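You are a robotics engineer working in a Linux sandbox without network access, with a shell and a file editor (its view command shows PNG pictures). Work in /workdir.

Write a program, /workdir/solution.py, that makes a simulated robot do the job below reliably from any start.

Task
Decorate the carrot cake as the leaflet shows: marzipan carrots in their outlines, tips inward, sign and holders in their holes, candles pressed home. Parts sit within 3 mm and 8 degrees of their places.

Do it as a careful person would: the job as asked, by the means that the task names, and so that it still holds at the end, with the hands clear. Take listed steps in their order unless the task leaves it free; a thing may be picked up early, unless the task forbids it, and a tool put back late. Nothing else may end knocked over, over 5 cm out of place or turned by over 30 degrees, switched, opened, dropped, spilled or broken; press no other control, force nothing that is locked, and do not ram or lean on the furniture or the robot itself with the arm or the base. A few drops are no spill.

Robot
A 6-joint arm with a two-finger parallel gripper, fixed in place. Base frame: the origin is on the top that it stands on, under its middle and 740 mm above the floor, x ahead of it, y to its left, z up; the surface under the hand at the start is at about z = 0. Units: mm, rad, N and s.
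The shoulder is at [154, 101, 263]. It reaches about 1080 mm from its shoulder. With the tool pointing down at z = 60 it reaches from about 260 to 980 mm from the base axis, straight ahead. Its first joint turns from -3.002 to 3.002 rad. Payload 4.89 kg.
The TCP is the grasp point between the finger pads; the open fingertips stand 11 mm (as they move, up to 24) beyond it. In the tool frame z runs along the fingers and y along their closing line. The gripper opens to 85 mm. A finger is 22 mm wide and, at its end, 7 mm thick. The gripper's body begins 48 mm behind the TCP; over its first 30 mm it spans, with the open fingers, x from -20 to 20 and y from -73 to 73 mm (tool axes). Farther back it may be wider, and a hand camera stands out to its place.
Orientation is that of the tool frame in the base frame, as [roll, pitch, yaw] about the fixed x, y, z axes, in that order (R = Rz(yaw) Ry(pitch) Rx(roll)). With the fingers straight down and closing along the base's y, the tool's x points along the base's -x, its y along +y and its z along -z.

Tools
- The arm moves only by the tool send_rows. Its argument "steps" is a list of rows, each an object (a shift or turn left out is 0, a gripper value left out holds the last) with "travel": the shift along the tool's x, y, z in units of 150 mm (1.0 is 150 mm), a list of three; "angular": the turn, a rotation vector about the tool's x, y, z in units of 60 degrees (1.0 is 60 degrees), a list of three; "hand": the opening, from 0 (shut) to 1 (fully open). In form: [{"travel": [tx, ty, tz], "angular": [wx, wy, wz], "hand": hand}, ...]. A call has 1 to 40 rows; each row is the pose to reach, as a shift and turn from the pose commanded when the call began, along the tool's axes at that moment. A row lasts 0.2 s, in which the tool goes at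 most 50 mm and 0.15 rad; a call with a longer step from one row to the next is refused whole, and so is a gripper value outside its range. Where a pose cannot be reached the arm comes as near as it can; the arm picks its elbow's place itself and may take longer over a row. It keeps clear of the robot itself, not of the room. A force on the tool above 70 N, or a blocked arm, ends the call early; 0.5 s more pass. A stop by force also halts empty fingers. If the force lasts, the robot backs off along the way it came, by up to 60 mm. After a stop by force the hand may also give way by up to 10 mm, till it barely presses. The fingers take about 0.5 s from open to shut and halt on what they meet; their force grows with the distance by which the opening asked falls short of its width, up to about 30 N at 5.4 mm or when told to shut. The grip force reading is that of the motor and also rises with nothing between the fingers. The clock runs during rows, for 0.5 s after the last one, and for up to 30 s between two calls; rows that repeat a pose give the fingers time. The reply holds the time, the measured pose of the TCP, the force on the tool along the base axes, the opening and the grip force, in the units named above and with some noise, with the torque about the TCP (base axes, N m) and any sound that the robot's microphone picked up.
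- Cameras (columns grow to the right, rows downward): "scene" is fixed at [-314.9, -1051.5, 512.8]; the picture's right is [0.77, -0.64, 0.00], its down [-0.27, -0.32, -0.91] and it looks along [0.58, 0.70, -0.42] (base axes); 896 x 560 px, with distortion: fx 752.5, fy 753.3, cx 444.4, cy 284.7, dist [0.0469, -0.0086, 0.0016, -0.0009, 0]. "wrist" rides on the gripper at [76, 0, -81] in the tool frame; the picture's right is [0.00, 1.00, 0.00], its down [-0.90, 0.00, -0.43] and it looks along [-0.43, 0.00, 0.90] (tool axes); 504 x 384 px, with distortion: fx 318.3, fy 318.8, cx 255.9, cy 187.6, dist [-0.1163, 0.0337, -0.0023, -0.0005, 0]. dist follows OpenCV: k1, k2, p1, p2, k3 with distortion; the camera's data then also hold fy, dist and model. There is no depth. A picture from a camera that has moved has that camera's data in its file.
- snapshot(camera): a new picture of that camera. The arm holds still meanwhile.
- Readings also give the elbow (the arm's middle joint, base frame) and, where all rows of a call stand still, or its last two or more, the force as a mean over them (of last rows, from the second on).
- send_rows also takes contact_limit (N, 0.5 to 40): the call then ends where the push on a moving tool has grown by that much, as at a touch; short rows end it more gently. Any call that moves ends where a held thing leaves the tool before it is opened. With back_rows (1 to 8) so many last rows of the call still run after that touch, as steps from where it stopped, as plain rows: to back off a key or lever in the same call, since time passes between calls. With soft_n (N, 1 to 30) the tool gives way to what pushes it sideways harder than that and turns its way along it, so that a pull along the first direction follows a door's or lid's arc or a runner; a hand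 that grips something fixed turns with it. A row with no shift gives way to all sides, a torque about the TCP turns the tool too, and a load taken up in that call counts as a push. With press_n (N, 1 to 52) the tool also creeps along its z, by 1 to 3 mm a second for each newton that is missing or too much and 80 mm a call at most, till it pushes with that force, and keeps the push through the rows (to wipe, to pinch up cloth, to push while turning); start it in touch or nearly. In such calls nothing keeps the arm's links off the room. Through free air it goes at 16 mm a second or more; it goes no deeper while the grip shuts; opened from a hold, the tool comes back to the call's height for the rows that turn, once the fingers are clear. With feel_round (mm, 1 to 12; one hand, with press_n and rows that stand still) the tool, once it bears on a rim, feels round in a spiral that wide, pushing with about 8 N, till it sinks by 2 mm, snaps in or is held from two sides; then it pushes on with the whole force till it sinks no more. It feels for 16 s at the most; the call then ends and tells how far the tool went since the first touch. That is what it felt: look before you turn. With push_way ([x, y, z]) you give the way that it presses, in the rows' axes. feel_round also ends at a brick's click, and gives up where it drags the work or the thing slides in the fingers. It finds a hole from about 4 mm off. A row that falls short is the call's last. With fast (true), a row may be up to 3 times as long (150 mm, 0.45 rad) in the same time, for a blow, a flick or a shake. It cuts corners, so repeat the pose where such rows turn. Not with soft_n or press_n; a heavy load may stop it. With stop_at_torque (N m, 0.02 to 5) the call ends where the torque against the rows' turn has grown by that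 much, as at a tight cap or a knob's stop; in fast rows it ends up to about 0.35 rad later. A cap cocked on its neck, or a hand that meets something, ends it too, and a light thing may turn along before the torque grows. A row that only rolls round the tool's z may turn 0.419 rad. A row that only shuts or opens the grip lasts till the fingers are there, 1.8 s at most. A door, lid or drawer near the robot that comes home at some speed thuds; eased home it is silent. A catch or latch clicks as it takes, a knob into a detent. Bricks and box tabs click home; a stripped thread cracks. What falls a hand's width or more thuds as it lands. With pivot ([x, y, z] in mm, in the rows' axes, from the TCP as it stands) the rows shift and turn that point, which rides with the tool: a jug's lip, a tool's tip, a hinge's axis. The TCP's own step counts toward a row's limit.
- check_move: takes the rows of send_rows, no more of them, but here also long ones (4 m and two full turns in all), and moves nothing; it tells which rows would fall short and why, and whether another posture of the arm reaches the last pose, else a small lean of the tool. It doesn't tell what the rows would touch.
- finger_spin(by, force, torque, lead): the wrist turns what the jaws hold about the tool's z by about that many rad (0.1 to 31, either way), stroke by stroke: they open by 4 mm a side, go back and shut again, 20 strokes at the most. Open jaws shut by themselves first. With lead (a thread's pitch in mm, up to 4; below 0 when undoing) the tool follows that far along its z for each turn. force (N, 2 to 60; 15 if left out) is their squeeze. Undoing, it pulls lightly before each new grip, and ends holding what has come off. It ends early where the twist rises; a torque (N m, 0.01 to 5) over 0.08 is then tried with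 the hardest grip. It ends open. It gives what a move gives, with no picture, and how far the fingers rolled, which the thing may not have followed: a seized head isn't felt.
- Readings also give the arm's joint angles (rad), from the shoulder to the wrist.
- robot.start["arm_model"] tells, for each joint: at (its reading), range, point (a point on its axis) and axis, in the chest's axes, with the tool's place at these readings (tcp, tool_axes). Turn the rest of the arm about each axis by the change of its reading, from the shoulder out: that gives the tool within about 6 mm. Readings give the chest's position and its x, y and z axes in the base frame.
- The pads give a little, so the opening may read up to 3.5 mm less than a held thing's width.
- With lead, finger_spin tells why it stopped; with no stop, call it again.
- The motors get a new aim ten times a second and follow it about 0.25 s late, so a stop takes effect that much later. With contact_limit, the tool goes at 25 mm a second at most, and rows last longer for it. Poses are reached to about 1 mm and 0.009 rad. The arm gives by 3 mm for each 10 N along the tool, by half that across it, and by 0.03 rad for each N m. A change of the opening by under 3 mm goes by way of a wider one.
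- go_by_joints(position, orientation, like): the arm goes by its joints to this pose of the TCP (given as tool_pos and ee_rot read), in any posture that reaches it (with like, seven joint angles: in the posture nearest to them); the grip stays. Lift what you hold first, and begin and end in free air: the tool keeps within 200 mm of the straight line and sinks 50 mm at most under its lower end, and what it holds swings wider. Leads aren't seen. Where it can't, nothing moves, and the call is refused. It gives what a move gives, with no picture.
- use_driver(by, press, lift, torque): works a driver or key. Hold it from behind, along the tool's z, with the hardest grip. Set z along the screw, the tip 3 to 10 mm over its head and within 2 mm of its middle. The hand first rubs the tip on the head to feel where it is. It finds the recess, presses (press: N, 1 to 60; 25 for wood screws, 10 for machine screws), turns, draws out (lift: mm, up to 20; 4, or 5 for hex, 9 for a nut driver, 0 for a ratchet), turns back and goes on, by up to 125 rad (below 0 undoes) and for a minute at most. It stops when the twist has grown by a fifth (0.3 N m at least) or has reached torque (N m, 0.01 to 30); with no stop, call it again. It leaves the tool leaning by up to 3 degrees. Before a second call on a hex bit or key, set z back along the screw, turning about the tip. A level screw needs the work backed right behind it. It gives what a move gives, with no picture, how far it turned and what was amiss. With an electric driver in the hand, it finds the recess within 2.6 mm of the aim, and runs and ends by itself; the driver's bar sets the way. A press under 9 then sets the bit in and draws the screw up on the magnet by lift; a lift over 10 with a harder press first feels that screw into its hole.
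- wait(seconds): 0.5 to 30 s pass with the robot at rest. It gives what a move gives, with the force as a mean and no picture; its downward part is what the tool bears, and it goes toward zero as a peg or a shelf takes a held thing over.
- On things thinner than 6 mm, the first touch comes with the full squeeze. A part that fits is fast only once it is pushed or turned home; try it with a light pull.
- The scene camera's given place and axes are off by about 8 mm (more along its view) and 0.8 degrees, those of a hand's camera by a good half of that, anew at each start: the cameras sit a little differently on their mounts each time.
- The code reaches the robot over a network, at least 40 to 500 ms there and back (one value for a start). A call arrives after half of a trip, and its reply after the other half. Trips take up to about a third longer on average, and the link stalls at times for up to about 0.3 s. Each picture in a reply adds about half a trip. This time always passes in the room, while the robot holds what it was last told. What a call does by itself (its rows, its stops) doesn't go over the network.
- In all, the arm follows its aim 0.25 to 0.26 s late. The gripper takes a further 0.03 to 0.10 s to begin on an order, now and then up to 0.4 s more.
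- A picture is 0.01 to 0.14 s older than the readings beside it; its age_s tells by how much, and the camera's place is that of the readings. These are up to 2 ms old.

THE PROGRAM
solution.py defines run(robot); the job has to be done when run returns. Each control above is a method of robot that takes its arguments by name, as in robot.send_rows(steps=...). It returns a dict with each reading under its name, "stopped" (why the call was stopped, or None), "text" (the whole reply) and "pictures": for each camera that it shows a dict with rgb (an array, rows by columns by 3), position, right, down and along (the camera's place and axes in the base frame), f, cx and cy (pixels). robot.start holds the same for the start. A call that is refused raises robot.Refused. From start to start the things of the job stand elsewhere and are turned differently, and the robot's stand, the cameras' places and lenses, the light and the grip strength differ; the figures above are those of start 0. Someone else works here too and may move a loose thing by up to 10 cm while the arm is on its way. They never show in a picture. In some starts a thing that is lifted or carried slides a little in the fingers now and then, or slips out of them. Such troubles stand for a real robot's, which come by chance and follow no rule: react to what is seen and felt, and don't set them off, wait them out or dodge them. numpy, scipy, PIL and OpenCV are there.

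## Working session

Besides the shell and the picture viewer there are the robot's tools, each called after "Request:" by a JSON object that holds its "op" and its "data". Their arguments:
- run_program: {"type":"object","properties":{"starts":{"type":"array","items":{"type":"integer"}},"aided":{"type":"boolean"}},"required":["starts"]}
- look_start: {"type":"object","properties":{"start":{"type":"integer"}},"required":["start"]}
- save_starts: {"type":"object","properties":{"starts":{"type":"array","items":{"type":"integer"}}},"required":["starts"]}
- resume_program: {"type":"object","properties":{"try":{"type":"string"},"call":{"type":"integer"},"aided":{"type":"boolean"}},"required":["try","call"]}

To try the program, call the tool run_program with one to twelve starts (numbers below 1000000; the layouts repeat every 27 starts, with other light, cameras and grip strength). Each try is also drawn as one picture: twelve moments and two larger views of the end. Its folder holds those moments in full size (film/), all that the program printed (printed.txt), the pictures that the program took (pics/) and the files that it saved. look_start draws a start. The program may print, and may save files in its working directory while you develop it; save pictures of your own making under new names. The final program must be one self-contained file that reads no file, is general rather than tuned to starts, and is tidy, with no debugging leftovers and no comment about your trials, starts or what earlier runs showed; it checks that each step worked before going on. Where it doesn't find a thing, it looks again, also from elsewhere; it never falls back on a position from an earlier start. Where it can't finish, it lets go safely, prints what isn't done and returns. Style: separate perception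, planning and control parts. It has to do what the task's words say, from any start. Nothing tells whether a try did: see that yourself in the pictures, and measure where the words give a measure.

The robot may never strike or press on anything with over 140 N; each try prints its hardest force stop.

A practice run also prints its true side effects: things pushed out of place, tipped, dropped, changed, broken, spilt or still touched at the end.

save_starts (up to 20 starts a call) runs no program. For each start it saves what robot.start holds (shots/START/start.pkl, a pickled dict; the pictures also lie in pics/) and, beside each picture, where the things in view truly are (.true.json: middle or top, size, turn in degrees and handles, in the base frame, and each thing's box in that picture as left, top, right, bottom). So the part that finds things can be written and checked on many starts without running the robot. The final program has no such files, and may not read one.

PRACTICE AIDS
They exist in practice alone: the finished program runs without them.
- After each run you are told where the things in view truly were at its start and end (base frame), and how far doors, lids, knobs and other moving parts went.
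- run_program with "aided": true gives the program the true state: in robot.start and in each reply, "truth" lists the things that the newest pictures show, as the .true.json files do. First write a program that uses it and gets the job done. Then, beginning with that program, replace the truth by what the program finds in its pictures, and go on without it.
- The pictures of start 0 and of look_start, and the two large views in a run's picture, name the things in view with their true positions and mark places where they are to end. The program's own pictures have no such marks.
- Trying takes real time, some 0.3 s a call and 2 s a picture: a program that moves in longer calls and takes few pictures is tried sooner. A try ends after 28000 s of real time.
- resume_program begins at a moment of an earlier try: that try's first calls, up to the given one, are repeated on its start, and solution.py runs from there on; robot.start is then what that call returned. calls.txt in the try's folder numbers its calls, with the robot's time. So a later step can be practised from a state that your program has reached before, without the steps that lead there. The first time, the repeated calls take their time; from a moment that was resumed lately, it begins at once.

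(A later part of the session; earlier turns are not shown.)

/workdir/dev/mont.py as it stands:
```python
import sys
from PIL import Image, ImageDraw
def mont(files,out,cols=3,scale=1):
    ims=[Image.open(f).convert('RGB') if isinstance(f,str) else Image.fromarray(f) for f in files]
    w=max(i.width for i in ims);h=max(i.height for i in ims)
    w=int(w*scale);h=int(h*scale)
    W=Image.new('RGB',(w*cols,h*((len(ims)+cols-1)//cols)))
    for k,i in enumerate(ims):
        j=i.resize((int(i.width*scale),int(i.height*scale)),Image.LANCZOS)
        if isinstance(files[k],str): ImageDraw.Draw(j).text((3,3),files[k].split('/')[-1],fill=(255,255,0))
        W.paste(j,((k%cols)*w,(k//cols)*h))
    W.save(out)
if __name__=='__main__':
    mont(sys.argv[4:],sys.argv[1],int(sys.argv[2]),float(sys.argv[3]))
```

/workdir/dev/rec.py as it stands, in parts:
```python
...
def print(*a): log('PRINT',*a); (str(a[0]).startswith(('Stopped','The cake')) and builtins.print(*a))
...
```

```bash
cd /workdir && cat src/50_scout*
```

```text
class Pilot:
    """Brings the hand from one place to another."""

    def __init__(self, arm, paths):
        self.arm, self.paths, self.world = arm, paths, paths.world

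    @property
    def hand(self):
        held = self.world.held
        return Hand(self.arm.opening) if held is None else Hand(self.arm.opening, carry(held.pose, held.kind.skin))

    def way_to(self, goal, then=(), hand=None, without=None):
        """Rows to a pose, if the robot agrees to them and to going on through some more poses; else None."""
        if self.paths.from_refused(self.paths.kinematics.joints(np.array([goal, *then]))[0]).min() < 0:
            return None
        rows = self.paths.route(self.arm.pose, goal, hand or self.hand, without)
        refused = None if rows is None else self.arm.refusal(rows, then)
        if refused is None:
            return rows
        self.paths.shun(refused)
        return None

    def travel(self, goal, then=()):
        """Goes to a pose if there is a way, and one on through some more poses; tells whether it went."""
        rows = self.way_to(goal, then)
        if rows is not None:
            self.arm.follow(rows)
        return rows is not None

    def get_clear(self):
        """Feels the way out of a tight spot, and up from among the things."""
        for _ in range(6):
            ways = (way for way in self.paths.escapes(self.arm.pose, self.hand)
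                    if self.arm.refusal(straight(self.arm.pose, shift(way) @ self.arm.pose, 12)) is None)
            way = next(ways, None)
            if way is None:
                return
            self.arm.feel(way, 5.0, 5.0)


class Scout:
    """Takes the hand's camera round, and keeps what is known of the world up to date."""

    CALIBRATION_VIEWS = ((190, 5), (170, 35), (250, 35), (170, 35), (220, 35))
    SEARCH_ROUNDS = 3

    def __init__(self, pilot):
        self.pilot, self.arm, self.world = pilot, pilot.arm, pilot.world
        self.mount, self.cast, self.first_view = CAMERA_MOUNT, None, None
        self.cells = grid(*(np.arange(low + 10, high, 20) for low, high in WORK_AREA.T), [0])
        self.looks, self.likeliest = np.zeros(len(self.cells), int), np.array([-40.0, 0, 0])

    def view(self):
        view = self.arm.snapshot(self.mount)
        view.cast = view.cast if self.cast is None else self.cast
        return view

    def look(self, target, distance, **manner):
        """A view of a point, or None if the arm can get to no place from which it shows."""
        hand = self.pilot.hand if self.world.held else Hand(FULL_OPENING)
        for farther in (1, 1.35):
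            poses = self.pilot.paths.viewpoints(self.arm.pose, target, distance * farther, hand, self.mount, **manner)
            if any(self.pilot.travel(pose) for pose in islice(poses, 10)):
                if not self.world.held:
                    self.arm.open(FULL_OPENING)
                return self.view()
        return None

    def looks_at(self, target, distance, leans, earlier=(), **manner):
        """Views of a point from different sides."""
        views = []
        for lean in leans:
            views.append(self.look(target, distance, earlier=[*earlier, *views], lean=lean * DEG, **manner))
            if views[-1] is None:
                raise Trouble("the camera cannot get there")
        return views

    # ---- The board, the cake and the camera's own place

    def get_bearings(self, first_overview):
        self._find_board(first_overview)
        for _ in range(3):
            views = self._calibrate(self._find_cake())
            if views:
                break
        else:
            raise Trouble("the cake's top does not show clearly")
        self.cast = colour_cast(views, self.world.board)
        for view in views:
            view.cast = self.cast
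        self.world.board = fit_board(views, self.world)[0]
        self.world.parts += [Part(kind, self.world.board @ home) for kind in LEAFLET_ORDER for home in kind.homes]
        for view in views:
            self._notice(view)

    def _find_board(self, overview):
        views = [overview]
        for heading in np.array([0, -45, 45, -80, 80]) * DEG:
            self.world.board = find_board(views)
            if self.world.board is not None:
                view = self.look(carry(self.world.board, [-60, 0, 40]), 350, height=200, lean=10 * DEG)
                if view is not None:
                    view.cast = self.cast = colour_cast([view], self.world.board)
                    self.world.board, count = fit_board([view], self.world)
                    if count > 30:
                        self.first_view = view
                        return
            self.world.board = None
            view = self.look(carry(turn(Z, heading), 500 * X), 440, height=290)
            views = views[1:] + [self.arm.overview() if view is None else view]
        raise Trouble("the board is nowhere to be seen")

    def _find_cake(self):
        """The cake's rough pose, by wide views over the board."""
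        for place in ([-60, 0], [-60, 0], [-150, 150], [-150, -150], [20, 180], [20, -180]):
            target = carry(self.world.board, [*place, 40])
            view, self.first_view = self.first_view or self.look(target, 350, height=200), None
            if view is not None:
                cake, score = spot_cake(view, target, 280)
                if score > 0.1:
                    return cake
        raise Trouble("the cake is nowhere to be seen")

    def _calibrate(self, rough):
        """Measures the camera's mount and the cake's pose together; gives the views, or None if they disagree."""
        self.world.cake, views, marks = rough, [], []
        for distance, lean in self.CALIBRATION_VIEWS:
            view = self.look(rough[:3, 3], distance, earlier=views, lean=lean * DEG, height=115, roll=75 * DEG)
            found = view and cake_alone(view, rough[:3, 3])
            if found:
                views.append(view)
                self.world.cake, marks = found[0], marks + found[1]
        if len(views) < 4:
            return None
        _, cake = calibrate(views, marks, self.world.cake)
        marks = cake_marks(views, cake, (), 3)
        mount, cake = calibrate(views, marks, cake)
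        if min(support([some for some in marks if some.view is view], cake) for view in views) < 35:
            return None
        self.mount, self.world.cake = mount, cake
        return views

    def _covers(self, view):
        """Convex shapes that may hide the cake's top."""
        things = [(part.kind, part.pose) for part in self.world.seated()]
        things += [(held.kind, view.tool @ held.pose) for held in [self.world.held] if held]
        return [carry(pose, points) for kind, pose in things for _, points in kind.pieces]

    def _cake_in(self, views, guess, spread):
        """The cake's pose near a guess, if the views bear one out."""
        move = guess @ inverse(self.world.cake)
        covers = [carry(move, points) for points in self._covers(views[-1])]
        cake, marks = fit_cake(views, Belief(guess, spread, guess), covers)
        return cake if support(marks, cake) > 16 * len(views) else None

    def cake_stayed(self, view):
        """Whether a view shows the cake where it was."""
        cake = self._cake_in([view], self.world.cake, [2, 2, 0.3, 0.003, 0.003, 0.03])
        return cake is not None and np.abs(carry(cake, RINGS) - carry(self.world.cake, RINGS)).max() < 1.0

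    def track_cake(self):
        """Measures the cake's pose anew, wherever it is now, and gives the views that show it."""
        guess = self.world.cake
        for _ in range(4):
            views = self.looks_at(guess[:3, 3], 200, (20, 20), height=115)
            cake = self._cake_in(views, guess, [3, 3, 1, 0.01, 0.01, 0.03])
            if cake is None:
                cake = self._cake_in(views, spot_cake(views[-1], guess[:3, 3], 120)[0], [10, 10, 6, 0.1, 0.1, 0.1])
            if cake is not None:
                self.world.move_cake(cake)
                return views
            guess = self._find_cake()
            self.world.move_cake(guess)
        raise Trouble("the cake's top does not show clearly")

    def _in_place(self, part, pose, score, views):
        """Whether views show a thing in its seat. A white holder on white icing shows by hiding its ring."""
        if part.kind is HOLDER:
            return max(ring_shown(view, self.world.cake, HOLDER_HOLES[part.seat]) for view in views) < 0.5
        return score > 0.42 and self.world.fits_seat(part.kind, pose, part.seat)

    def inspect(self):
        """Looks at everything on the cake; what is not in its place counts as loose again."""
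        views, doubtful = self.track_cake(), self.world.seated()
        for more in (True, True, False):
            fits = {part: fit_part(views, part.kind, Belief(part.pose, [2, 2, 2, 0.06, 0.06, 0.08]), self.world)
                    for part in doubtful}
            doubtful = [part for part, fit in fits.items() if not self._in_place(part, *fit, views)]
            if not doubtful:
                return
            if more:
                views = views[-2:] + self.looks_at(doubtful[0].position, 190, (28, 28), views, height=115)
        for part in doubtful:
            print(f"A {part.kind.name} is not in its place.")
            self.expect(part, fits[part][0], sure=fits[part][1] > 0.42)

    # ---- Loose things

    def _sought(self):
        return [kind for kind in LEAFLET_ORDER
                if sum(part.kind is kind and part.sure for part in self.world.parts) < len(kind.seats)]

    def _notice(self, view, least_score=0.56):
        """Adds the loose things that a view shows, and marks off the ground that it shows."""
        for kind in self._sought():
            for pose, score in spot_parts([view], kind, self.world):
                if score > least_score and all(gap(pose[:3, 3], part.position) > 18 for part in self.world.parts):
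                    self.world.parts.append(Part(kind, pose, sure=False))
        points = carry(self.world.board, self.cells + 16 * Z)
        shown = view.read(cv2.erode(view.clear, np.ones((21, 21)), borderValue=0), view.project(points)) > 0.9
        shown &= (np.linalg.norm(view.eye - points, axis=1) < 440) & (angle_between(view.eye - points, Z) < 48 * DEG)
        self.looks += shown & self.world.in_sight(view.eye, points)

    def search(self, kind, count):
        """Looks over the table, least seen parts first, until so many loose things of a kind are known."""
        points = carry(self.world.board, self.cells + 16 * Z)
        walls = [solid.moved(self.world.cake) for solid in CAKE_SOLIDS[1:2]] + ROBOT_STAND[1:2]
        self.looks[clearance(walls, points[:, None], 1) < 0] = self.SEARCH_ROUNDS
        likely = np.exp(-np.linalg.norm((self.cells - self.likeliest)[:, :2] / [200, 300], axis=1) ** 2)
        apart = np.linalg.norm(self.cells[:, None] - self.cells, axis=-1)
        while len(self.world.loose(kind)) < count and self.looks.min() < self.SEARCH_ROUNDS:
            done = self.looks.min()
            worth = np.exp(-(apart / 130) ** 2) @ (likely * (self.looks == done))
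            cell = np.argmax(worth * (self.looks == done))
            view = self.look(points[cell], 320 - 40 * done, height=125, lean=(8 + 12 * done) * DEG)
            if view is not None:
                self._notice(view, 0.56 - 0.08 * done)
            self.looks[(apart[cell] < 65) & (self.looks == done)] += 1

    def expect(self, part, pose, sure=False):
        """Takes note that a thing is loose, and about here."""
        self.world.parts = [other for other in self.world.parts if other is not part]
        self.world.parts.append(replace(part, pose=pose, seat=None, sure=sure))
        self.looks[:], self.likeliest = 0, carry(inverse(self.world.board), pose[:3, 3])

    def examine(self, part):
        """Measures a loose thing and its neighbours from close by; gives the views, or None if it is gone."""
        tall = part.position[2] - self.world.ground(part.position) > 15
        views = self.looks_at(part.position, 190, (40, 40) if tall and part.kind is not HOLDER else (20, 20), height=55)
        middle = part.position.copy()
        for kind in {part.kind, CARROT, HOLDER}:
            fits = [fit_part(views, kind, Belief(known.pose, [3, 3, 2, 0.1, 0.1, 0.1]), self.world)
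                    for known in self.world.near(kind, middle, 15) if known.sure and known.seat is None]
            fits = [settled(views, kind, *fit, self.world) for fit in fits]
            if kind is not part.kind or not fits or fits[0][1] < 0.6 or kind in (CARROT, HOLDER):
                fits += spot_parts(views, kind, self.world, middle, 110 if kind is part.kind else 65)
            self._merge(kind, fits, part)
        return views if part in self.world.parts else None

    def _merge(self, kind, fits, examined):
        """Brings the known things of a kind into line with fresh fits."""
        confirmed = []
        for pose, score in sorted(fits, key=lambda fit: -fit[1]):
            if score > 0.48 and all(gap(pose[:3, 3], other.position) > 12 for other in confirmed):
                known = [part for part in self.world.near(kind, pose[:3, 3], 25) if part not in confirmed]
                if not known:
                    known = [Part(kind, pose, sure=False)]
                    self.world.parts += known
                if known[0].seat is None:
                    known[0].pose = upright_frame(kind, pose)
                    known[0].sure |= known[0] is examined
                confirmed.append(known[0])
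        if examined.kind is kind and examined not in confirmed:
            self.world.parts.remove(examined)
            if examined.sure:
                self.looks[:], self.likeliest = 0, carry(inverse(self.world.board), examined.position)

    def _turn_of(self, part):
        """Sorts loose things: those on the cake first, those that gave trouble last, else by distance."""
        return part.failures - 2 * self.world.on_cake(part), gap(part.position, self.arm.pose[:3, 3])

    def find(self, kind, latest=False):
        """A loose thing of a kind, or the one that was let go last, freshly measured; and the views of it."""
        count = len(self.world.loose(kind)) if latest else 1
        for _ in range(12):
            self.search(kind, count)
            loose = self.world.loose(kind)
            if not loose:
                break
            part = loose[-1] if latest else min(loose, key=self._turn_of)
            part.failures += 1
            views = self.examine(part)
            if views:
                part.failures -= 1
                return part, views
        raise Missing(f"no further {kind.name} is to be seen")

    def confirm(self, part, views):
        """Refines a thing's pose by a view from where the hand is, and makes sure that it is still there."""
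        view = self.view()
        pose, score = fit_part([*views, view], part.kind, Belief(part.pose, [1, 1, 1, 0.05, 0.05, 0.05]),
                               self.world, (1.5, 1))
        fits = agreement([view], part.kind, pose, self.world)
        if len(fits) > 20 and fits.mean() < 0.3:
            raise Trouble(f"the {part.kind.name} is no longer where it was")
        pose = settled([*views, view], part.kind, pose, score, self.world)[0]
        part.pose = nearest_spin(part.kind, pose, part.pose)
```

```bash
cd /workdir && cat src/60_hands*; cat dev/rec.py dev/drop.py dev/ev.sh dev/build.py dev/shots.py
```

```text
class Hands:
    """Takes things, and puts them on the cake or down on open ground."""

    # Where to feel for a hole; a thing that slides between the pads does so along the first axis.
    PROBES = [(0, 0), (0, 0), (2, 0), (-2, 0), (0, 1.8), (0, -1.8), *product((4.5, -4.5, 7, -7, 9.5, -9.5), [0])]

    def __init__(self, scout, grasps):
        self.scout, self.grasps, self.places = scout, grasps, grasps.places
        self.pilot, self.arm, self.world = scout.pilot, scout.arm, scout.world

    def pinch(self, part, pick, views):
        """Takes hold of a thing; tells False, without having touched it, if the arm cannot go all the way."""
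        arm, pad = self.arm, fingertip(pick.grip.width) * Z
        tool, halfway, far = backed(part.pose @ pick.grasp, [0, STAND_OFF / 2, STAND_OFF])
        leaving = backed(shift(self.grasps.way_out(part)) @ tool, [0, 25, 50])
        over, *onward = pick.put.course(pick.held)
        laden = Hand(pick.grip.width, carry(pick.held, part.kind.skin))
        arm.open(min(pick.opening, arm.order))
        if not self.pilot.travel(far, [halfway, tool, *leaving]) or self.pilot.way_to(over, onward, laden, part) is None:
            return False
        arm.open(pick.opening)
        self.scout.confirm(part, views)
        tool, far = backed(part.pose @ pick.grasp, [0, STAND_OFF])
        part.tried += (tool,)
        if not (self._come_in(tool, pad) and self._shut_on(pick.grip)):
            arm.open(pick.opening)
            arm.glide(far)
            raise Trouble(f"the fingers did not get hold of the {part.kind.name}")
        miss = carry(inverse(arm.pose) @ tool, pad) - pad
        self.world.parts.remove(part)
        self.world.held = replace(part, pose=shift(miss * [1, 0, 1]) @ pick.held)
        return True

    def shove(self, part, shove):
        """Shoves a thing with the shut fingers; tells False, without having moved, if the arm cannot go that way."""
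        arm, far = self.arm, backed(shove.start, [STAND_OFF])[0]
        onward = [shove.start, *backed(shift(shove.stroke) @ shove.start, [0, STAND_OFF])]
        arm.open(1)
        if not self.pilot.travel(far, then=onward):
            return False
        part.tried += (shove.start,)
        if self._come_in(shove.start, fingertip(0) * Z):
            for _ in range(4):
                left = shove.stroke - (arm.pose - shove.start)[:3, 3]
                if np.linalg.norm(left) < 5 or not arm.feel(left, 6.0, 2.5):
                    break
            self.scout.expect(part, shift(shove.way) @ part.pose)
        self._back_off()
        return True

    def _come_in(self, tool, point):
        """Comes along the tool's axis to a pose, and tells whether nothing was in the way."""
        near, far = backed(tool, [12, STAND_OFF])
        self.arm.glide(far)
        return self._reach(near, point, 5.0) and self._reach(tool, point, 2.0)

    def _reach(self, goal, point, stride):
        """Feels the way to a pose, and tells whether nothing was in the way."""
        if self.arm.feel(carry(goal, point) - carry(self.arm.pose, point), 4.0, stride):
            return gap(carry(goal, point), carry(self.arm.pose, point)) < 1.5
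        self.arm.settle(goal, point)
        return True

    def _shut_on(self, grip):
        self.arm.shut()
        return self.arm.holding and -4 < self.arm.opening - grip.width < 3

    def lift(self, part):
        lifted = shift(self.grasps.way_out(part)) @ self.arm.pose
        self.arm.glide(lifted, 4.0)
        self.arm.glide(backed(lifted, [50])[0])

    def _puts(self, goals):
        return islice(self.places.puts(self.world.held.pose, self.arm.opening, goals, self.arm.pose, self.world.solids()), 30)

    def _hover(self, puts):
        """Brings the held thing over the first of some puts that the arm can get to, and gives that."""
        for put in puts:
            over, *onward = put.course(self.world.held.pose)
            if self.pilot.travel(over, onward):
                self.arm.glide(over)
                return put
        raise Trouble(f"the hand cannot bring the {self.world.held.kind.name} there")

    def _let_go(self):
        """Opens the fingers, and gives the thing that they held."""
        self.arm.open(min(self.arm.opening + 1 + LET_GO, FULL_OPENING))
        part, self.world.held = self.world.held, None
        return part

    def _back_off(self):
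        self.arm.glide(backed(self.arm.pose, [25])[0], 5.0)
        self.arm.glide(backed(self.arm.pose, [STAND_OFF - 25])[0])

    def _push_in(self, way):
        """Pushes the held thing along a way into its hole, giving way to the hole's sides."""
        self.arm.heard = ""
        self.arm.feel(way, 8.0, soft_n=1.5)
        if self.world.held.kind is CANDLE and self.arm.holding and "snap" not in self.arm.heard:
            self.arm.feel(4 * unit(way), 14.0, soft_n=1.5)

    def _lower(self, put, probe):
        """Lowers the held thing into its seat, and tells whether it got there; if not, it lifts it again."""
        arm, held, up = self.arm, self.world.held, put.pose[:3, 2]
        foot = carry(held.pose, held.kind.skin[:, 2].min() * Z)
        beside = unit(np.cross(up, arm.pose[:3, 1]))
        tool = shift(probe[0] * beside + probe[1] * np.cross(up, beside)) @ put.pose @ inverse(held.pose)
        rise, over = max(held.kind.depth - put.drop, 0) + 6, arm.pose
        arm.feel(carry(shift(rise * up) @ tool, foot) - carry(arm.pose, foot), 4.0, 4.0)
        arm.settle(shift(rise * up) @ tool, foot)
        way = -(rise + (0.3 if put.drop else 2.5)) * up
        if held.kind.depth:
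            self._push_in(way)
        else:
            arm.feel(way, 3.0)
        if not arm.holding:
            raise Trouble(f"the {held.kind.name} has left the fingers")
        short = (carry(arm.pose, foot) - carry(tool, foot)) @ up
        enough = 0.4 * (held.kind.depth - put.drop) if held.kind.depth else 7
        if "snap" in arm.heard if held.kind is CANDLE else short < enough:
            return True
        arm.glide(shift((rise - short) * up) @ arm.pose, 4.0)
        arm.glide(over)
        return False

    def _leave_in(self, seat):
        part = self._let_go()
        self.world.put_in(part, seat)
        self.world.parts.append(part)
        self._back_off()

    def seat(self, put):
        """Puts the held thing into a free place on the cake, as planned unless something has moved."""
        held, puts, tracked = self.world.held, [put], False
        for probe in self.PROBES:
            put = self._hover(chain(puts, self._puts(self.places.seats(held.kind))))
            view, puts = self.scout.view(), [put]
            if not tracked and not self.scout.cake_stayed(view):
                cake, tracked = self.world.cake, True
                self.scout.track_cake()
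                puts = [put.moved(self.world.cake @ inverse(cake))] * bool(alike(cake, self.world.cake, 2, 2 * DEG))
            elif self._lower(put, probe):
                return self._leave_in(put.seat)
        raise Trouble(f"the {held.kind.name} does not go into its place")

    def press(self, seat):
        """Pushes the held thing, which stands in its hole already, home."""
        held, up = self.world.held, self.world.cake[:3, 2]
        proud = (carry(self.arm.pose, held.position) - carry(self.world.cake, held.kind.seats[seat][:3, 3])) @ up
        self._push_in(-(proud + 2.5) * up)
        self._leave_in(seat)

    def _bench_puts(self):
        held, spots = self.world.held, self.places.open_ground(self.arm.pose[:3, 3] * [1, 1, 0])
        yield from self._puts(self.places.benches(held.kind, self.arm.opening, inverse(held.pose), spots))

    def set_down(self, *planned):
        """Puts the held thing down on open ground."""
        put = self._hover(chain(planned, self._bench_puts()))
        self.arm.feel((put.course(self.world.held.pose)[1] - self.arm.pose)[:3, 3], 2.5, 1.5)
        self._release()

    def _release(self):
        part = self._let_go()
        self._expect_below(part)
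        self._back_off()

    def _expect_below(self, part):
        """Takes note that a thing has left the hand."""
        pose = self.arm.pose @ part.pose
        pose[2, 3] = self.world.ground(pose[:3, 3]) + 8
        self.scout.expect(part, pose)

    def recover(self):
        """Leaves the hand empty and clear of things after a mishap; gives the thing that it has dropped, if any."""
        for step in (self.pilot.get_clear, self.set_down, self.pilot.get_clear, self.set_down, self._drop_gently):
            with suppress(Trouble):
                if self.world.held and self.arm.holding:
                    step()
        dropped, self.world.held = self.world.held, None
        if dropped:
            self._expect_below(dropped)
        with suppress(Trouble):
            self.pilot.get_clear()
        return dropped

    def _drop_gently(self):
        self.arm.feel(-self.pilot.hand.lowest(self.arm.pose) * Z, 3.0, 3.0)
        self._release()


# ======================================================================================
# The job
# ======================================================================================


class Job:
    """Fills the places on the cake, sort by sort."""

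    MOST_STEPS_IN_VAIN = 20

    def __init__(self, robot):
        self.world = World()
        paths = Paths(Kinematics(robot.start), self.world)
        self.grasps = Grasps(Places(paths))
        self.scout = Scout(Pilot(Arm(robot), paths))
        self.hands = Hands(self.scout, self.grasps)
        self.overview = View(robot.start["pictures"]["scene"])
        self.checked, self.dropped = True, None

    def _pinch(self, part, views, picks):
        """The first of some picks by which the hand has taken a thing, or None."""
        return next((pick for pick in islice(picks, 30) if self.hands.pinch(part, pick, views)), None)

    def _to_cake(self, part, views, least_hold):
        seat = self.world.seat_under(part)
        pick = self._pinch(part, views, self.grasps.for_seats(part, least_hold))
        if pick:
            self.checked = False
            if seat is None:
                self.hands.lift(part)
                self.hands.seat(pick.put)
            else:
                self.hands.press(seat)
        return bool(pick)

    def _to_open_ground(self, part, views, least_hold):
        pick = self._pinch(part, views, self.grasps.for_benches(part, least_hold))
        if pick:
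            self.world.held.failures -= 1
            self.hands.lift(part)
            self.hands.set_down(pick.put)
        return bool(pick)

    def _shove(self, part):
        return any(self.hands.shove(part, shove) for shove in self.grasps.shoves(part))

    def _advance(self, part, views):
        """Seats a thing, or moves it so that it can be seated later."""
        part.failures += 1
        self.checked &= not self.world.on_cake(part)
        if not (self._to_cake(part, views, FIRM)
                or self.grasps.lies_well(part) and self._to_cake(part, views, WEAK)
                or self._to_open_ground(part, views, FIRM)
                or self._shove(part)
                or self._to_cake(part, views, WEAK)
                or self._to_open_ground(part, views, WEAK)):
            part.tried = ()
            raise Trouble(f"the hand cannot get at a {part.kind.name}")

    def _step(self):
        """Sees first to a thing that was dropped, then to checking the cake, then to the leaflet's next thing."""
        dropped, self.dropped = self.dropped, None
        if dropped:
            self._advance(*self.scout.find(dropped.kind, latest=True))
        elif not self.checked:
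            self.scout.inspect()
            self.checked = True
        else:
            self._advance(*self.scout.find(self.world.lacking()[0]))

    def work(self):
        self.scout.get_bearings(self.overview)
        for kind in (CARROT, HOLDER):
            self.scout.search(kind, len(kind.seats))
        fewest, steps_in_vain = len(self.world.lacking()), 0
        while self.world.lacking() or not self.checked:
            try:
                self._step()
            except Trouble as trouble:
                print(f"Trying again: {trouble}.")
                self.checked &= self.world.held is None
                self.dropped = self.hands.recover()
            steps_in_vain += 1
            if self.checked and len(self.world.lacking()) < fewest:
                fewest, steps_in_vain = len(self.world.lacking()), 0
            if steps_in_vain > self.MOST_STEPS_IN_VAIN:
                raise Trouble("it has taken too many tries")


def run(robot):
    job = Job(robot)
    try:
        job.work()
        print("The cake is decorated.")
    except (Trouble, Missing) as trouble:
        job.hands.recover()
        left = ", ".join(kind.name for kind in job.world.lacking())
        print(f"Stopped: {trouble}. Not on the cake: {left or 'nothing, but the last check is missing'}.")
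import pickle,time,traceback,builtins
np.set_printoptions(suppress=True,linewidth=200,precision=1)
_f=open('log.txt','w')
def log(*a): _f.write(' '.join(map(str,a))+'\n'); _f.flush()
def print(*a): log('PRINT',*a); (str(a[0]).startswith(('Stopped','The cake')) and builtins.print(*a))
STOP_AT=None; MAX_REAL=4000; MAX_SHOTS=330; MAX_CPU=600
class Abort(Exception): pass
class Rec:
    """records calls"""
    def __init__(s,r): s.r=r; s.start=r.start; s.Refused=r.Refused; s.last=r.start; s.shots=[]; s.tag=''; s.truth=r.start.get('truth'); s.n=0; s.t0=time.time(); s.job=None
    def guard(s):
        if time.time()-s.t0>MAX_REAL or len(s.shots)>MAX_SHOTS or time.process_time()>MAX_CPU: raise Abort('too long')
    def _note(s,name,L,extra=''):
        s.guard()
        s.last=L; s.n+=1
        more=[l for l in L['text'].split('\n') if l.split(':')[0] not in('clock','tool_pos','ee_rot','force','ft_torque','opening','grasp_force','joint angles','elbow','chest position','chest axes',"joints allow a turn about the tool's z of")]
        log(f"   #{s.n} t={L['clock']}",name,extra,L['tool_pos'],np.degrees(L['ee_rot']).round(),'F',L['force'],'o',L['opening'],L['grasp_force'],('STOP '+str(L['stopped'])) if L['stopped'] else '',more or '')
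        return L
    def send_rows(s,steps,**k): return s._note('rows',s.r.send_rows(steps=steps,**k),f'{len(steps)} {k or ""}')
    def wait(s,**k): return s._note('wait',s.r.wait(**k))
    def check_move(s,**k):
        r=s.r.check_move(**k); s.n+=1
        if 'fall short' in r['text']: log(f'   #{s.n} check REFUSED',r['text'][:200])
        return r
    def snapshot(s,camera):
        s.guard()
        r=s.r.snapshot(camera=camera); s.truth=r.get('truth'); s.n+=1; w=s.job.world; pk=lambda p:p and (p.kind.name,p.pose.copy(),p.seat,p.sure)
        tag=[f.name for f in traceback.extract_stack() if f.name in('_find_board','_find_cake','_calibrate','search','examine','confirm','track_cake','inspect','seat','set_down','pinch')]
        s.shots.append(dict(tag='/'.join(tag),n=s.n,camera=camera,picture=r['pictures'][camera],truth=s.truth,reading={k:v for k,v in s.last.items() if k not in('pictures','truth')},
            board=w.board,cake=w.cake,parts=[pk(p) for p in w.parts],held=pk(w.held),mount=s.job.scout.mount,cast=s.job.scout.cast))
        log(f'   #{s.n} snap',len(s.shots)-1,camera,s.shots[-1]['tag']); return r
    def save(s): pickle.dump(s.shots,open('shots.pkl','wb')); log('real',round(time.time()-s.t0),'cpu',round(time.process_time()),'shots',len(s.shots),'clock',s.last['clock'])
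NAMES={'carrot':('marzipan carrot',[-5,0,0]),'holder':('candle holder',[0,0,-9.5]),'sign':('birthday sign',[0,0,-20]),'candle':('birthday candle',[0,0,0])}
def vs_truth(kind,pose):
    if not R.truth: return ''
    name,mid=NAMES[kind.name]; c=carry(pose,mid); T=[t for t in R.truth if t['name']==name]
    if not T: return 'truth none'
    t=min(T,key=lambda t:gap(t['centre'],c)); return f"err {c-t['centre']} ttilt {t['tilt']} tyaw {t['yaw']}"
def desc(kind,pose):
    ax=pose[:3,2 if kind.round else 0]
    return f"{kind.name} {pose[:3,3]} tilt {np.degrees(angle_between(pose[:3,2],Z)):.0f} {('textup' if pose[2,0]<-0.5 else 'textdown' if pose[2,0]>0.5 else '') if kind is SIGN else ''} yaw {np.degrees(np.arctan2(ax[1],ax[0])):.0f} {vs_truth(kind,pose)}"
def delta(a,b): E=inverse(a)@b; return f"{E[:3,3]} {np.degrees(rotation_vector(E))}"
def lean(T): return '%d%s'%(np.degrees(angle_between(T[:3,2],-Z)),'^' if T[2,0]>0.1 else 'v' if T[2,0]<-0.1 else '')
def wrap(cls,name,after=None,before=None):
    f=getattr(cls,name)
    def g(self,*a,**k):
        if before: before(self,*a,**k)
        r=f(self,*a,**k)
        if after: after(self,r,*a,**k)
        return r
    setattr(cls,name,g)
def _bear(s,r,*a):
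    log('BEARINGS mount',delta(CAMERA_MOUNT,s.mount),'cake',s.world.cake[:3,3],np.degrees(rotation_vector(s.world.cake)),'board',s.world.board[:2,3],[t for t in R.truth or [] if 'cake' in t['name']][:1] and [(t['centre'],t['yaw']) for t in R.truth if 'cake' in t['name']])
wrap(Scout,'get_bearings',_bear)
wrap(Scout,'examine',lambda s,r,p:log('EXAMINE',desc(p.kind,p.pose) if r else f'{p.kind.name} {p.position} GONE'))
wrap(Scout,'confirm',lambda s,r,p,v:log('CONFIRM',desc(p.kind,p.pose)))
wrap(Scout,'cake_stayed',lambda s,r,v:r or log('CAKE NOT CONFIRMED'))
wrap(World,'move_cake',before=lambda s,p:log('CAKE',delta(s.cake,p)))
def _take(s,r,part,pick,views):
    g=pick.grip; c=carry(pick.held,g.frame[:3,3]); sk=np.degrees(np.linalg.norm(rotation_vector(pick.grasp@pick.held)))
    if r: log('TOOK',part.kind.name,'grip',part.kind.grips.index(g),f'o{pick.opening:.0f}>{s.arm.opening:.1f}',lean(s.arm.pose),f'pad({c[0]:.0f},{fingertip(g.width)-c[2]:.0f})',f'skew{sk:.0f}'*int(sk>1),'bench'*int(pick.put.seat<0))
    else: log('NOWAY')
wrap(Hands,'pinch',after=_take)
wrap(Hands,'shove',after=lambda s,r,part,sh:log('SHOVE',r,sh.way,lean(sh.start)))
wrap(Hands,'_hover',lambda s,r,g:log('HOVER',r.seat,'d%.0f'%r.drop,lean(s.arm.pose),'pt%.0f'%np.degrees(angle_between(r.pose[:3,2],Z))))
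wrap(Hands,'_lower',lambda s,r,put,probe:log('LOWERED',r,probe if np.any(probe) else '',s.arm.heard))
def _inp(s,r,part,pose,score,views): log('  SEATED' if r else 'DOUBT',part.kind.name,part.seat,'%.2f'%score,delta(s.world.cake@part.kind.seats[part.seat],nearest_spin(part.kind,pose,s.world.cake)),vs_truth(part.kind,pose))
wrap(Scout,'_in_place',_inp)
wrap(Hands,'press',before=lambda s,seat:log('PRESS',seat))
def _adv(s,part,views):
    kind=part.kind
    log('ADVANCE',kind.name,'cpu',round(time.process_time()),'clock',R.last['clock'])
    if kind.name==STOP_AT: raise Abort('stop at')
wrap(Job,'_advance',before=_adv)
wrap(Scout,'find',before=lambda s,k,latest=False:log('FIND','!'*latest))
_run=run; _init=Job.__init__
def _ji(s,r): R.job=s; _init(s,r)
Job.__init__=_ji
def run(robot):
    global R
    R=Rec(robot)
    try: _run(R)
    except Abort as a: log('ABORT',a); builtins.print('ABORT',a)
    except Exception: log(traceback.format_exc()); builtins.print('CRASHED')
    if R.job.world.cake is not None: log('FINALCAKE',R.job.world.cake.round(4).tolist())
    R.save()

MAX_REAL=2400; MAX_SHOTS=150; MAX_CPU=350
NEED={'carrot':0,'holder':1,'sign':1,'candle':1}; DROPS={'sign':2,'candle':2,'holder':1}
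World.lacking=lambda s:[k for k in LEAFLET_ORDER for _ in range(NEED[k.name]-len(s.seated(k)))]
_fs=World.free_seats
World.free_seats=lambda s,k:[i for i in _fs(s,k) if k is not CANDLE or i in [p.seat for p in s.seated(HOLDER)]]
_search=Scout.search
Scout.search=lambda s,k,n:_search(s,k,n if 'find' in [f.name for f in traceback.extract_stack()] else min(n,NEED[k.name]))
_follow=Arm.follow; _rng=np.random.default_rng()
def _fol(s,poses):
    h=R.job.world.held; st=[f.name for f in traceback.extract_stack()]
    if h and DROPS.get(h.kind.name) and 'travel' in st and 'seat' in st:
        DROPS[h.kind.name]-=1; k=int(_rng.uniform(0.6 if h.kind is HOLDER else 0.0,0.95)*len(poses))+1
        _follow(s,poses[:k]); log('DROPPING',h.kind.name,(s.pose@h.pose)[:3,3]); s.open(30+s.opening*0.6); s.open(0); raise Trouble('test drop')
    _follow(s,poses)
Arm.follow=_fol
#!/bin/bash
# ev.sh run [from] [count] [width]: events of a run, compact
grep -vE '^   #|SEATED|^CAKE \[|^CONFIRM|^FINALCAKE|^BEARINGS' /workdir/runs/$1/log.txt | sed -E 's/ +/ /g; s/\[ /\[/g; s/ \]/\]/g; s/Trying again: //; s/ttilt/tt/; s/tyaw/ty/; s/ADVANCE ([a-z]+) cpu ([0-9]+) clock ([0-9]+)[.0-9]*/c\2/; s/EXAMINE/EX/; s/LOWERED/LOW/; s/CAKE NOT CONFIRMED/CAKE?/' | cut -c1-150 | awk '/^(c[0-9]|TOOK|HOVER|LOW|EX|NOWAY|SHOVE|CAKE|PRESS)/{printf " | %s",$0; next}{printf "\n%s",$0}' | tail -n +${2:-1} | head -n ${3:-30} | cut -c1-${4:-260}; echo
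import glob,sys
src=''.join(open(f).read() for f in sorted(glob.glob('/workdir/src/*.py')))
for f in sys.argv[1:]: src+='\n\n'+open(f).read()
open('/workdir/solution.py','w').write(src)
compile(src,'solution.py','exec'); print(len(src.splitlines()),'lines')
import sys,pickle
from mont import mont
d=sys.argv[1]; S=pickle.load(open(f'/workdir/runs/{d}/shots.pkl','rb'))
idx=[int(a) for a in sys.argv[4:]]
mont([S[i]['picture']['rgb'] for i in idx],'/workdir/pics/a.png',int(sys.argv[2]),float(sys.argv[3]))
```

```bash
cd /workdir && ./py dev/build.py dev/rec.py dev/drop.py && ./py -c "
import importlib.util
s=importlib.util.spec_from_file_location('s','/workdir/solution.py'); m=importlib.util.module_from_spec(s); s.loader.exec_module(m); print('ok')"; rm -f log.txt; python -m pyflakes solution.py 2>&1 | head
```

```text
2495 lines
ok
python3.13: No module named pyflakes
```

Request:
{"op": "run_program", "data": {"starts": [27,30,31,34], "aided": true}}

```text
start 27: the program ran to its end; ended at 779 s after 391 calls; force stops 0; side effects: none; picture: runs/020_start27/film.png
truly, at the start (base frame, mm): carrot cake middle [212.0, -470.0, 46.0], turned -90.0 degrees; candle holder middle [-37.0, -366.0, 8.0], turned 68.0 degrees; candle holder middle [-14.0, -423.0, 17.0], turned 20.0 degrees; candle holder middle [330.0, -646.0, 18.0], turned 18.0 degrees; candle holder middle [73.0, -492.0, 18.0], turned 50.0 degrees; marzipan carrot middle [73.0, -430.0, 17.0], turned -79.0 degrees; marzipan carrot middle [220.0, -300.0, 17.0], turned -173.0 degrees; marzipan carrot middle [357.0, -175.0, 7.0], turned -18.0 degrees; birthday sign middle [309.0, -290.0, 48.0], turned -90.0 degrees; birthday candle middle [107.0, -680.0, 41.0], turned 90.0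 degrees; birthday candle middle [162.0, -680.0, 41.0], turned 90.0 degrees; birthday candle middle [217.0, -680.0, 41.0], turned 90.0 degrees; birthday candle middle [272.0, -680.0, 41.0], turned 90.0 degrees; cake board middle [212.0, -470.0, 16.0], turned -90.0 degrees
truly, at the end (base frame, mm): carrot cake middle [212.0, -470.0, 46.0], turned -90.0 degrees; candle holder middle [-37.0, -366.0, 8.0], turned 68.0 degrees; candle holder middle [331.0, -646.0, 18.0], turned 18.0 degrees; candle holder middle [174.0, -508.0, 77.0], turned 141.0 degrees; marzipan carrot middle [73.0, -430.0, 17.0], turned -79.0 degrees; marzipan carrot middle [221.0, -300.0, 17.0], turned -173.0 degrees; marzipan carrot middle [357.0, -175.0, 7.0], turned -18.0 degrees; birthday sign middle [305.0, -290.0, 48.0], turned -90.0 degrees; birthday candle middle [107.0, -680.0, 41.0], turned 90.0 degrees; birthday candle middle [162.0, -680.0, 41.0], turned 90.0 degrees; birthday candle middle [217.0, -680.0, 41.0], turned 90.0 degrees; birthday candle middle [272.0, -680.0, 41.0], turned 90.0 degrees; cake board middle [213.0, -470.0, 16.0], turned -90.0 degrees; leaflet middle [472.0, -470.0, 133.0], turned -90.0 degrees
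Stopped: no further sign is to be seen. Not on the cake: sign, candle.

start 30: the program ran to its end; ended at 640 s after 447 calls; force stops 0; side effects: none; picture: runs/020_start30/film.png
truly, at the start (base frame, mm): carrot cake middle [534.0, -142.0, 46.0], turned -43.0 degrees; candle holder middle [560.0, -400.0, 12.0], turned -54.0 degrees; candle holder middle [763.0, -195.0, 18.0], turned 41.0 degrees; candle holder middle [715.0, -206.0, 18.0], turned -123.0 degrees; candle holder middle [697.0, -312.0, 8.0], turned 132.0 degrees; marzipan carrot middle [378.0, -268.0, 7.0], turned 143.0 degrees; marzipan carrot middle [257.0, -197.0, 7.0], turned 32.0 degrees; marzipan carrot middle [334.0, -20.0, 17.0], turned 80.0 degrees; birthday sign middle [459.0, 48.0, 48.0], turned -45.0 degrees; birthday candle middle [592.0, -370.0, 41.0], turned 135.0 degrees; birthday candle middle [631.0, -331.0, 41.0], turned 135.0 degrees; birthday candle middle [670.0, -292.0, 41.0], turned 135.0 degrees; birthday candle middle [709.0, -253.0, 41.0], turned 135.0 degrees; cake board middle [518.0, -147.0, 16.0], turned -45.0 degrees
truly, at the end (base frame, mm): carrot cake middle [534.0, -142.0, 46.0], turned -43.0 degrees; candle holder middle [560.0, -400.0, 12.0], turned -55.0 degrees; candle holder middle [601.0, -224.0, 23.0], turned -179.0 degrees; candle holder middle [537.0, -196.0, 77.0], turned 92.0 degrees; candle holder middle [697.0, -312.0, 8.0], turned 132.0 degrees; marzipan carrot middle [378.0, -268.0, 7.0], turned 143.0 degrees; marzipan carrot middle [257.0, -197.0, 7.0], turned 32.0 degrees; marzipan carrot middle [334.0, -20.0, 17.0], turned 80.0 degrees; birthday sign middle [577.0, -96.0, 92.0], turned -43.0 degrees;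 birthday candle middle [592.0, -370.0, 41.0], turned 135.0 degrees; birthday candle middle [631.0, -331.0, 41.0], turned 135.0 degrees; birthday candle middle [537.0, -196.0, 115.0], turned 139.0 degrees; birthday candle middle [772.0, -312.0, 4.0], turned 8.0 degrees; cake board middle [518.0, -147.0, 16.0], turned -45.0 degrees; leaflet middle [672.0, 70.0, 133.0], turned -45.0 degrees
The cake is decorated.

start 31: the program ran to its end; ended at 1117 s after 602 calls; force stops 1, the hardest at 70 N; side effects: none; picture: runs/020_start31/film.png
truly, at the start (base frame, mm): carrot cake middle [517.0, -172.0, 46.0], turned -41.0 degrees; candle holder middle [675.0, -401.0, 17.0], turned -164.0 degrees; candle holder middle [756.0, -280.0, 8.0], turned 110.0 degrees; candle holder middle [265.0, -214.0, 8.0], turned 27.0 degrees; candle holder middle [526.0, -389.0, 17.0], turned -60.0 degrees; marzipan carrot middle [413.0, -304.0, 7.0], turned 91.0 degrees; marzipan carrot middle [365.0, 13.0, 17.0], turned -175.0 degrees; marzipan carrot middle [354.0, 104.0, 7.0], turned -114.0 degrees; birthday sign middle [459.0, 48.0, 48.0], turned -45.0 degrees; birthday candle middle [592.0, -370.0, 41.0], turned 135.0 degrees; birthday candle middle [631.0, -331.0, 41.0], turned 135.0 degrees; birthday candle middle [670.0, -292.0, 41.0], turned 135.0 degrees; birthday candle middle [709.0, -253.0, 41.0], turned 135.0 degrees; cake board middle [518.0, -147.0, 16.0], turned -45.0 degrees
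truly, at the end (base frame, mm): carrot cake middle [516.0, -178.0, 48.0], turned -42.0 degrees; candle holder middle [675.0, -401.0, 17.0], turned -164.0 degrees; candle holder middle [756.0, -280.0, 8.0], turned 110.0 degrees; candle holder middle [532.0, -223.0, 96.0], turned 118.0 degrees; candle holder middle [518.0, -233.0, 78.0], turned -165.0 degrees; marzipan carrot middle [413.0, -304.0, 7.0], turned 91.0 degrees; birthday candle middle [589.0, -375.0, 42.0], turned 136.0 degrees; birthday candle middle [629.0, -337.0, 43.0], turned 138.0 degrees; birthday candle middle [668.0, -298.0, 44.0], turned 134.0 degrees; birthday candle middle [707.0, -260.0, 44.0], turned 131.0 degrees; cake board middle [517.0, -152.0, 18.0], turned -45.0 degrees
Stopped: no further sign is to be seen. Not on the cake: sign, candle.

start 34: the program ran to its end; ended at 104 s after 20 calls; force stops 0; side effects: none; picture: runs/020_start34/film.png
truly, at the start (base frame, mm): carrot cake middle [518.0, -147.0, 46.0], turned -45.0 degrees; candle holder middle [778.0, -314.0, 17.0], turned -33.0 degrees; candle holder middle [579.0, -14.0, 18.0], turned 114.0 degrees; candle holder middle [756.0, -272.0, 8.0], turned -91.0 degrees; candle holder middle [709.0, -356.0, 17.0], turned -71.0 degrees; marzipan carrot middle [337.0, -225.0, 7.0], turned 138.0 degrees; marzipan carrot middle [291.0, -173.0, 7.0], turned -39.0 degrees; marzipan carrot middle [386.0, 50.0, 17.0], turned -175.0 degrees; birthday sign middle [459.0, 48.0, 48.0], turned -45.0 degrees; birthday candle middle [592.0, -370.0, 41.0], turned 135.0 degrees; birthday candle middle [631.0, -331.0, 41.0], turned 135.0 degrees; birthday candle middle [670.0, -292.0, 41.0], turned 135.0 degrees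; birthday candle middle [709.0, -253.0, 41.0], turned 135.0 degrees; leaflet middle [701.0, 37.0, 133.0], turned -45.0 degrees; cake board middle [518.0, -147.0, 16.0], turned -45.0 degrees
truly, at the end (base frame, mm): carrot cake middle [518.0, -147.0, 46.0], turned -45.0 degrees; candle holder middle [778.0, -314.0, 17.0], turned -33.0 degrees; candle holder middle [579.0, -14.0, 18.0], turned 114.0 degrees; candle holder middle [756.0, -272.0, 8.0], turned -91.0 degrees; candle holder middle [709.0, -356.0, 17.0], turned -71.0 degrees; marzipan carrot middle [337.0, -225.0, 7.0], turned 138.0 degrees; marzipan carrot middle [291.0, -173.0, 7.0], turned -39.0 degrees; marzipan carrot middle [386.0, 50.0, 17.0], turned -175.0 degrees; birthday sign middle [459.0, 48.0, 48.0], turned -45.0 degrees; birthday candle middle [592.0, -370.0, 41.0], turned 135.0 degrees; birthday candle middle [631.0, -331.0, 41.0], turned 135.0 degrees; birthday candle middle [670.0, -292.0, 41.0], turned 135.0 degrees; birthday candle middle [709.0, -253.0, 41.0], turned 135.0 degrees
Stopped: the board is nowhere to be seen. Not on the cake: holder, sign, candle.
```

```bash
cd /workdir; for s in 27 30 31 34; do echo == $s; dev/ev.sh 020_start$s 1 40 300; done
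```

```text
== 27

FIND  | EX holder [-14.2 -422.8 7.] tilt 180 yaw -29 err [-0.2 0.2 -0.5] tt 180 ty 20.0 | c39 | TOOK holder grip 1 o32>3.9 30^ pad(-2,7) bench | HOVER -1 d2 44v pt105
FIND  | EX holder [25.2 -742.7 8.] tilt 90 yaw -67 err [-0.6 0. -0.] tt 90 ty 23.0 | c44 | TOOK holder grip 0 o32>15.7 15v pad(-0,3) 
DROPPING holder [118.1 -576.3 102.1]
PRINT test drop.
FIND ! | EX holder [112. -585.5 18.] tilt 90 yaw -7 err [-0.5 0.6 -0.] tt 90 ty -96.0 | c48 | TOOK holder grip 1 o36>3.3 0 pad(6,5) skew20 bench | HOVER -1 d0 0 pt90
FIND  | EX holder [80.5 -498.2 18.] tilt 90 yaw -41 err [0.3 0. -0.] tt 92 ty 50.0 | c55 | TOOK holder grip 1 o32>4.1 0 pad(2,5) bench | HOVER -1 d0 0 pt90
FIND  | EX holder [-16.8 -783.3 7.9] tilt 90 yaw -43 err [0.3 0.2 -0.1] tt 90 ty 47.0 | c61 | TOOK holder grip 0 o32>15.9 15v pad(-0,3)  | HOVER 2 d6 75^ pt0 | LOW True 
FIND  | EX sign [310.3 -290.2 67.2] tilt 1 yaw 0 err [1.1 0.2 -0.8] tt 3 ty -90.0 | c67 | TOOK sign grip 0 o20>3.8 0 pad(0,17) 
DROPPING sign [308.7 -290.3 179.]
PRINT test drop.
FIND ! | EX sign [308.7 -290.3 34.] GONE | EX sign [312. -294.8 42.4] GONE | EX sign [307.3 -289.8 67.3] tilt 4 yaw -0 err [1. 0.1 -0.7] tt 5 ty -90.0 | c94
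PRINT the sign is no longer where it was.
FIND  | EX sign [307.3 -289.8 67.3] GONE | EX sign [309.3 -290.9 67.9] GONE | EX sign [323.7 -284.2 28.5] GONE | EX sign [309.9 -288.6 70.5] GONE | EX sign [306.7 -289. 66.2] GONE | EX sign [317. -289. 37.9] GONE | EX sign [309.9 -291.2 70.5] GONE | EX sign [308.1 -290. 68.7] GONE | EX sign [307.6 -
PRINT Stopped: no further sign is to be seen. Not on the cake: sign, candle.
real 1068 cpu 346 shots 90 clock 779.1

== 30

FIND  | EX holder [707.2 -201.2 18.] tilt 90 yaw 147 err [0.2 -0.4 0.] tt 92 ty -123.0 | c42
PRINT the fingers did not get hold of the holder.
FIND  | EX holder [769.6 -202.1 18.] tilt 90 yaw -49 err [0.4 0.1 0.] tt 92 ty 41.0 | c47 | TOOK holder grip 0 o32>15.9 14v pad(-0,3) 
DROPPING holder [593.5 -207.1 115.8]
PRINT test drop.
FIND ! | EX holder [593.6 -207. 33.] GONE | EX holder [607.9 -227.8 21.7] tilt 120 yaw -43 err [0. -0.2 3.5] tt 110 ty -158.0 | c55
PRINT the fingers did not get hold of the holder.
FIND  | EX holder [663.8 -134.3 18.] tilt 90 yaw 130 err [-0.1 -0.6 -0.] tt 90 ty 40.0 | c61 | TOOK holder grip 1 o32>3.8 0 pad(2,5) bench | HOVER -1 d0 0 pt90
FIND  | EX holder [413.5 -369.3 7.9] tilt 90 yaw 105 err [-0. 0.5 -0.1] tt 90 ty 15.0 | c67 | TOOK holder grip 0 o32>15.9 14v pad(-0,3)  | HOVER 2 d6 75^ pt0 | CAKE? | HOVER 2 d6 75^ pt0 | LOW False  | HOVER 2 d6 75^ pt0 | LOW False (2, 0)  | HOVER 2 d6 75^ pt0 | LOW False (-2, 0)  | HOVER 2 d6 75^ 
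FIND  | EX sign [459.6 49.1 68.3] tilt 1 yaw 46 err [0.4 0.9 0.3] tt 3 ty -45.0 | c75 | TOOK sign grip 0 o20>4.0 1 pad(0,17) 
DROPPING sign [576. -93.8 176.8]
PRINT test drop.
FIND ! | EX sign [575.9 -93.7 85.] GONE | EX sign [576.2 -96.6 112.5] tilt 4 yaw 47 err [0.1 0.4 0.5] tt 2 ty -43.0 | c88 | TOOK sign grip 0 o20>4.0 3 pad(0,17)  | PRESS 0
FIND  | EX candle [708.6 -253.3 40.8] tilt 0 yaw 53 err [-0.4 -0.3 -0.2] tt 0 ty 135.0 | c92 | TOOK candle grip 0 o24>7.9 0 pad(0,17) 
DROPPING candle [707.9 -254.6 152.8]
PRINT test drop.
FIND ! | EX candle [707.9 -254.7 30.] GONE | EX candle [720.8 -227.3 24.] tilt 109 yaw 67 err [-1.2 -2.3 1.] tt 110 ty 159.0 | c101 | TOOK candle grip 1 o24>8.1 36^ pad(-4,5) 
DROPPING candle [696.3 -207.9 171.7]
PRINT test drop.
FIND ! | EX candle [696.4 -207.8 18.] GONE | EX candle [754.1 -197.8 13.8] tilt 90 yaw 103 err [0.1 0.2 -0.2] tt 90 ty 13.0 | c107 | TOOK candle grip 1 o24>7.9 0 pad(0,3) bench | HOVER -1 d0 0 pt90
FIND  | EX candle [669.6 -292.4 41.1] tilt 0 yaw 15 err [-0.4 -0.4 0.1] tt 0 ty 135.0 | c113 | TOOK candle grip 0 o24>8.0 0 pad(0,17)  | HOVER 2 d0 0 pt0 | LOW True heard: snap
DOUBT candle 2 0.38 [0.7 0.9 0.4] [1.6 -2.3 0.] err [-0.4 1.4 1.2] tt 0 ty 139.0
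PRINT The cake is decorated.
real 769 cpu 118 shots 71 clock 639.5

== 31

FIND  | EX holder [268.9 -222.6 8.] tilt 90 yaw -63 err [-0.4 -0.2 0.] tt 90 ty 27.0 | c46 | TOOK holder grip 0 o32>16.0 59^ pad(-7,5) 
DROPPING holder [501.5 -208.4 169.9]
PRINT test drop.
FIND ! | EX holder [501.4 -208.5 85.] GONE | EX holder [536.4 -212.2 87.1] GONE | EX holder [525.7 -388.5 7.] tilt 180 yaw -173 err [-0.3 0.5 -0.5] tt 180 ty -60.0 | c67 | TOOK holder grip 1 o32>3.9 14v pad(0,9) bench | HOVER -1 d1 59^ pt105
FIND  | EX holder [467.6 -403.3 8.] tilt 90 yaw 49 err [-0.6 -0.4 -0.] tt 90 ty 139.0 | c72 | TOOK holder grip 0 o32>16.0 15v pad(-0,3)  | HOVER 2 d6 74^ pt0 | LOW True 
FIND  | EX sign [459.8 49. 67.3] tilt 1 yaw 45 err [0.6 0.8 -0.7] tt 3 ty -45.0 | c76 | TOOK sign grip 0 o20>3.9 0 pad(0,17) 
DROPPING sign [505.9 -11.9 182.3]
PRINT test drop.
FIND ! | EX sign [505.9 -12. 18.] GONE | EX sign [543.1 28.2 12.] tilt 90 textup yaw 150 err [0.5 0.6 0.] tt 90 ty -43.0 | c82 | TOOK sign grip 1 o85>69.7 0 pad(0,0) bench | HOVER -1 d0 0 pt90
FIND  | EX sign [522.6 -3.2 19.3] tilt 114 textup yaw 170 err [0.7 0.1 3.4] tt 108 ty -100.0 | c88 | TOOK sign grip 1 o85>70.1 7^ pad(0,5) bench | HOVER -1 d0 0 pt105
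FIND  | EX sign [522.3 -4.2 18.7] tilt 111 textup yaw 164 err [0.2 -0.6 2.] tt 108 ty -104.0 | c93 | TOOK sign grip 1 o85>70.0 9v pad(-6,4) bench | HOVER -1 d0 0 pt120
FIND  | EX sign [526.8 -4.5 18.3] tilt 110 textup yaw 156 err [0.5 -0.3 2.1] tt 107 ty -113.0 | c98 | TOOK sign grip 1 o85>69.9 5 pad(6,5) bench | HOVER -1 d0 0 pt105
FIND  | EX sign [516.3 -1.6 19.] tilt 113 textup yaw 159 err [-0. -0.3 1.8] tt 110 ty -110.0 | c103 | TOOK sign grip 1 o85>69.8 23^ pad(-7,5) bench | HOVER -1 d1 15^ pt105
FIND  | EX sign [527.6 -6.3 18.1] tilt 110 textup yaw 150 err [0.1 -0.2 1.9] tt 107 ty -119.0 | c107 | TOOK sign grip 1 o85>70.2 4 pad(0,5) bench | HOVER -1 d0 0 pt105
FIND  | EX sign [524. -3.5 18.5] tilt 112 textup yaw 152 err [0.5 0.2 2.9] tt 108 ty -118.0 | c113 | TOOK sign grip 1 o85>70.2 6v pad(6,5) bench | HOVER -1 d0 0 pt105
FIND  | EX sign [527.9 -4.6 12.] tilt 90 textup yaw -81 err [-0.1 0.9 0.] tt 90 ty -121.0 | c119
PRINT the fingers did not get hold of the sign.
FIND  | EX sign [521.6 -5.1 12.] tilt 90 textup yaw -121 err [0.3 -0.5 0.] tt 90 ty -126.0 | c123
PRINT the fingers did not get hold of the sign.
FIND  | EX sign [520.9 -6.2 12.] tilt 90 textup yaw -153 err [-0. -0.1 0.] tt 90 ty -127.0 | c128
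PRINT the fingers did not get hold of the sign.
FIND  | EX sign [520.4 -6.5 12.] GONE
PRINT Stopped: no further sign is to be seen. Not on the cake: sign, candle.
real 1320 cpu 340 shots 120 clock 1116.9

== 34

PRINT Stopped: the board is nowhere to be seen. Not on the cake: holder, sign, candle.
real 171 cpu 82 shots 6 clock 104.2
```

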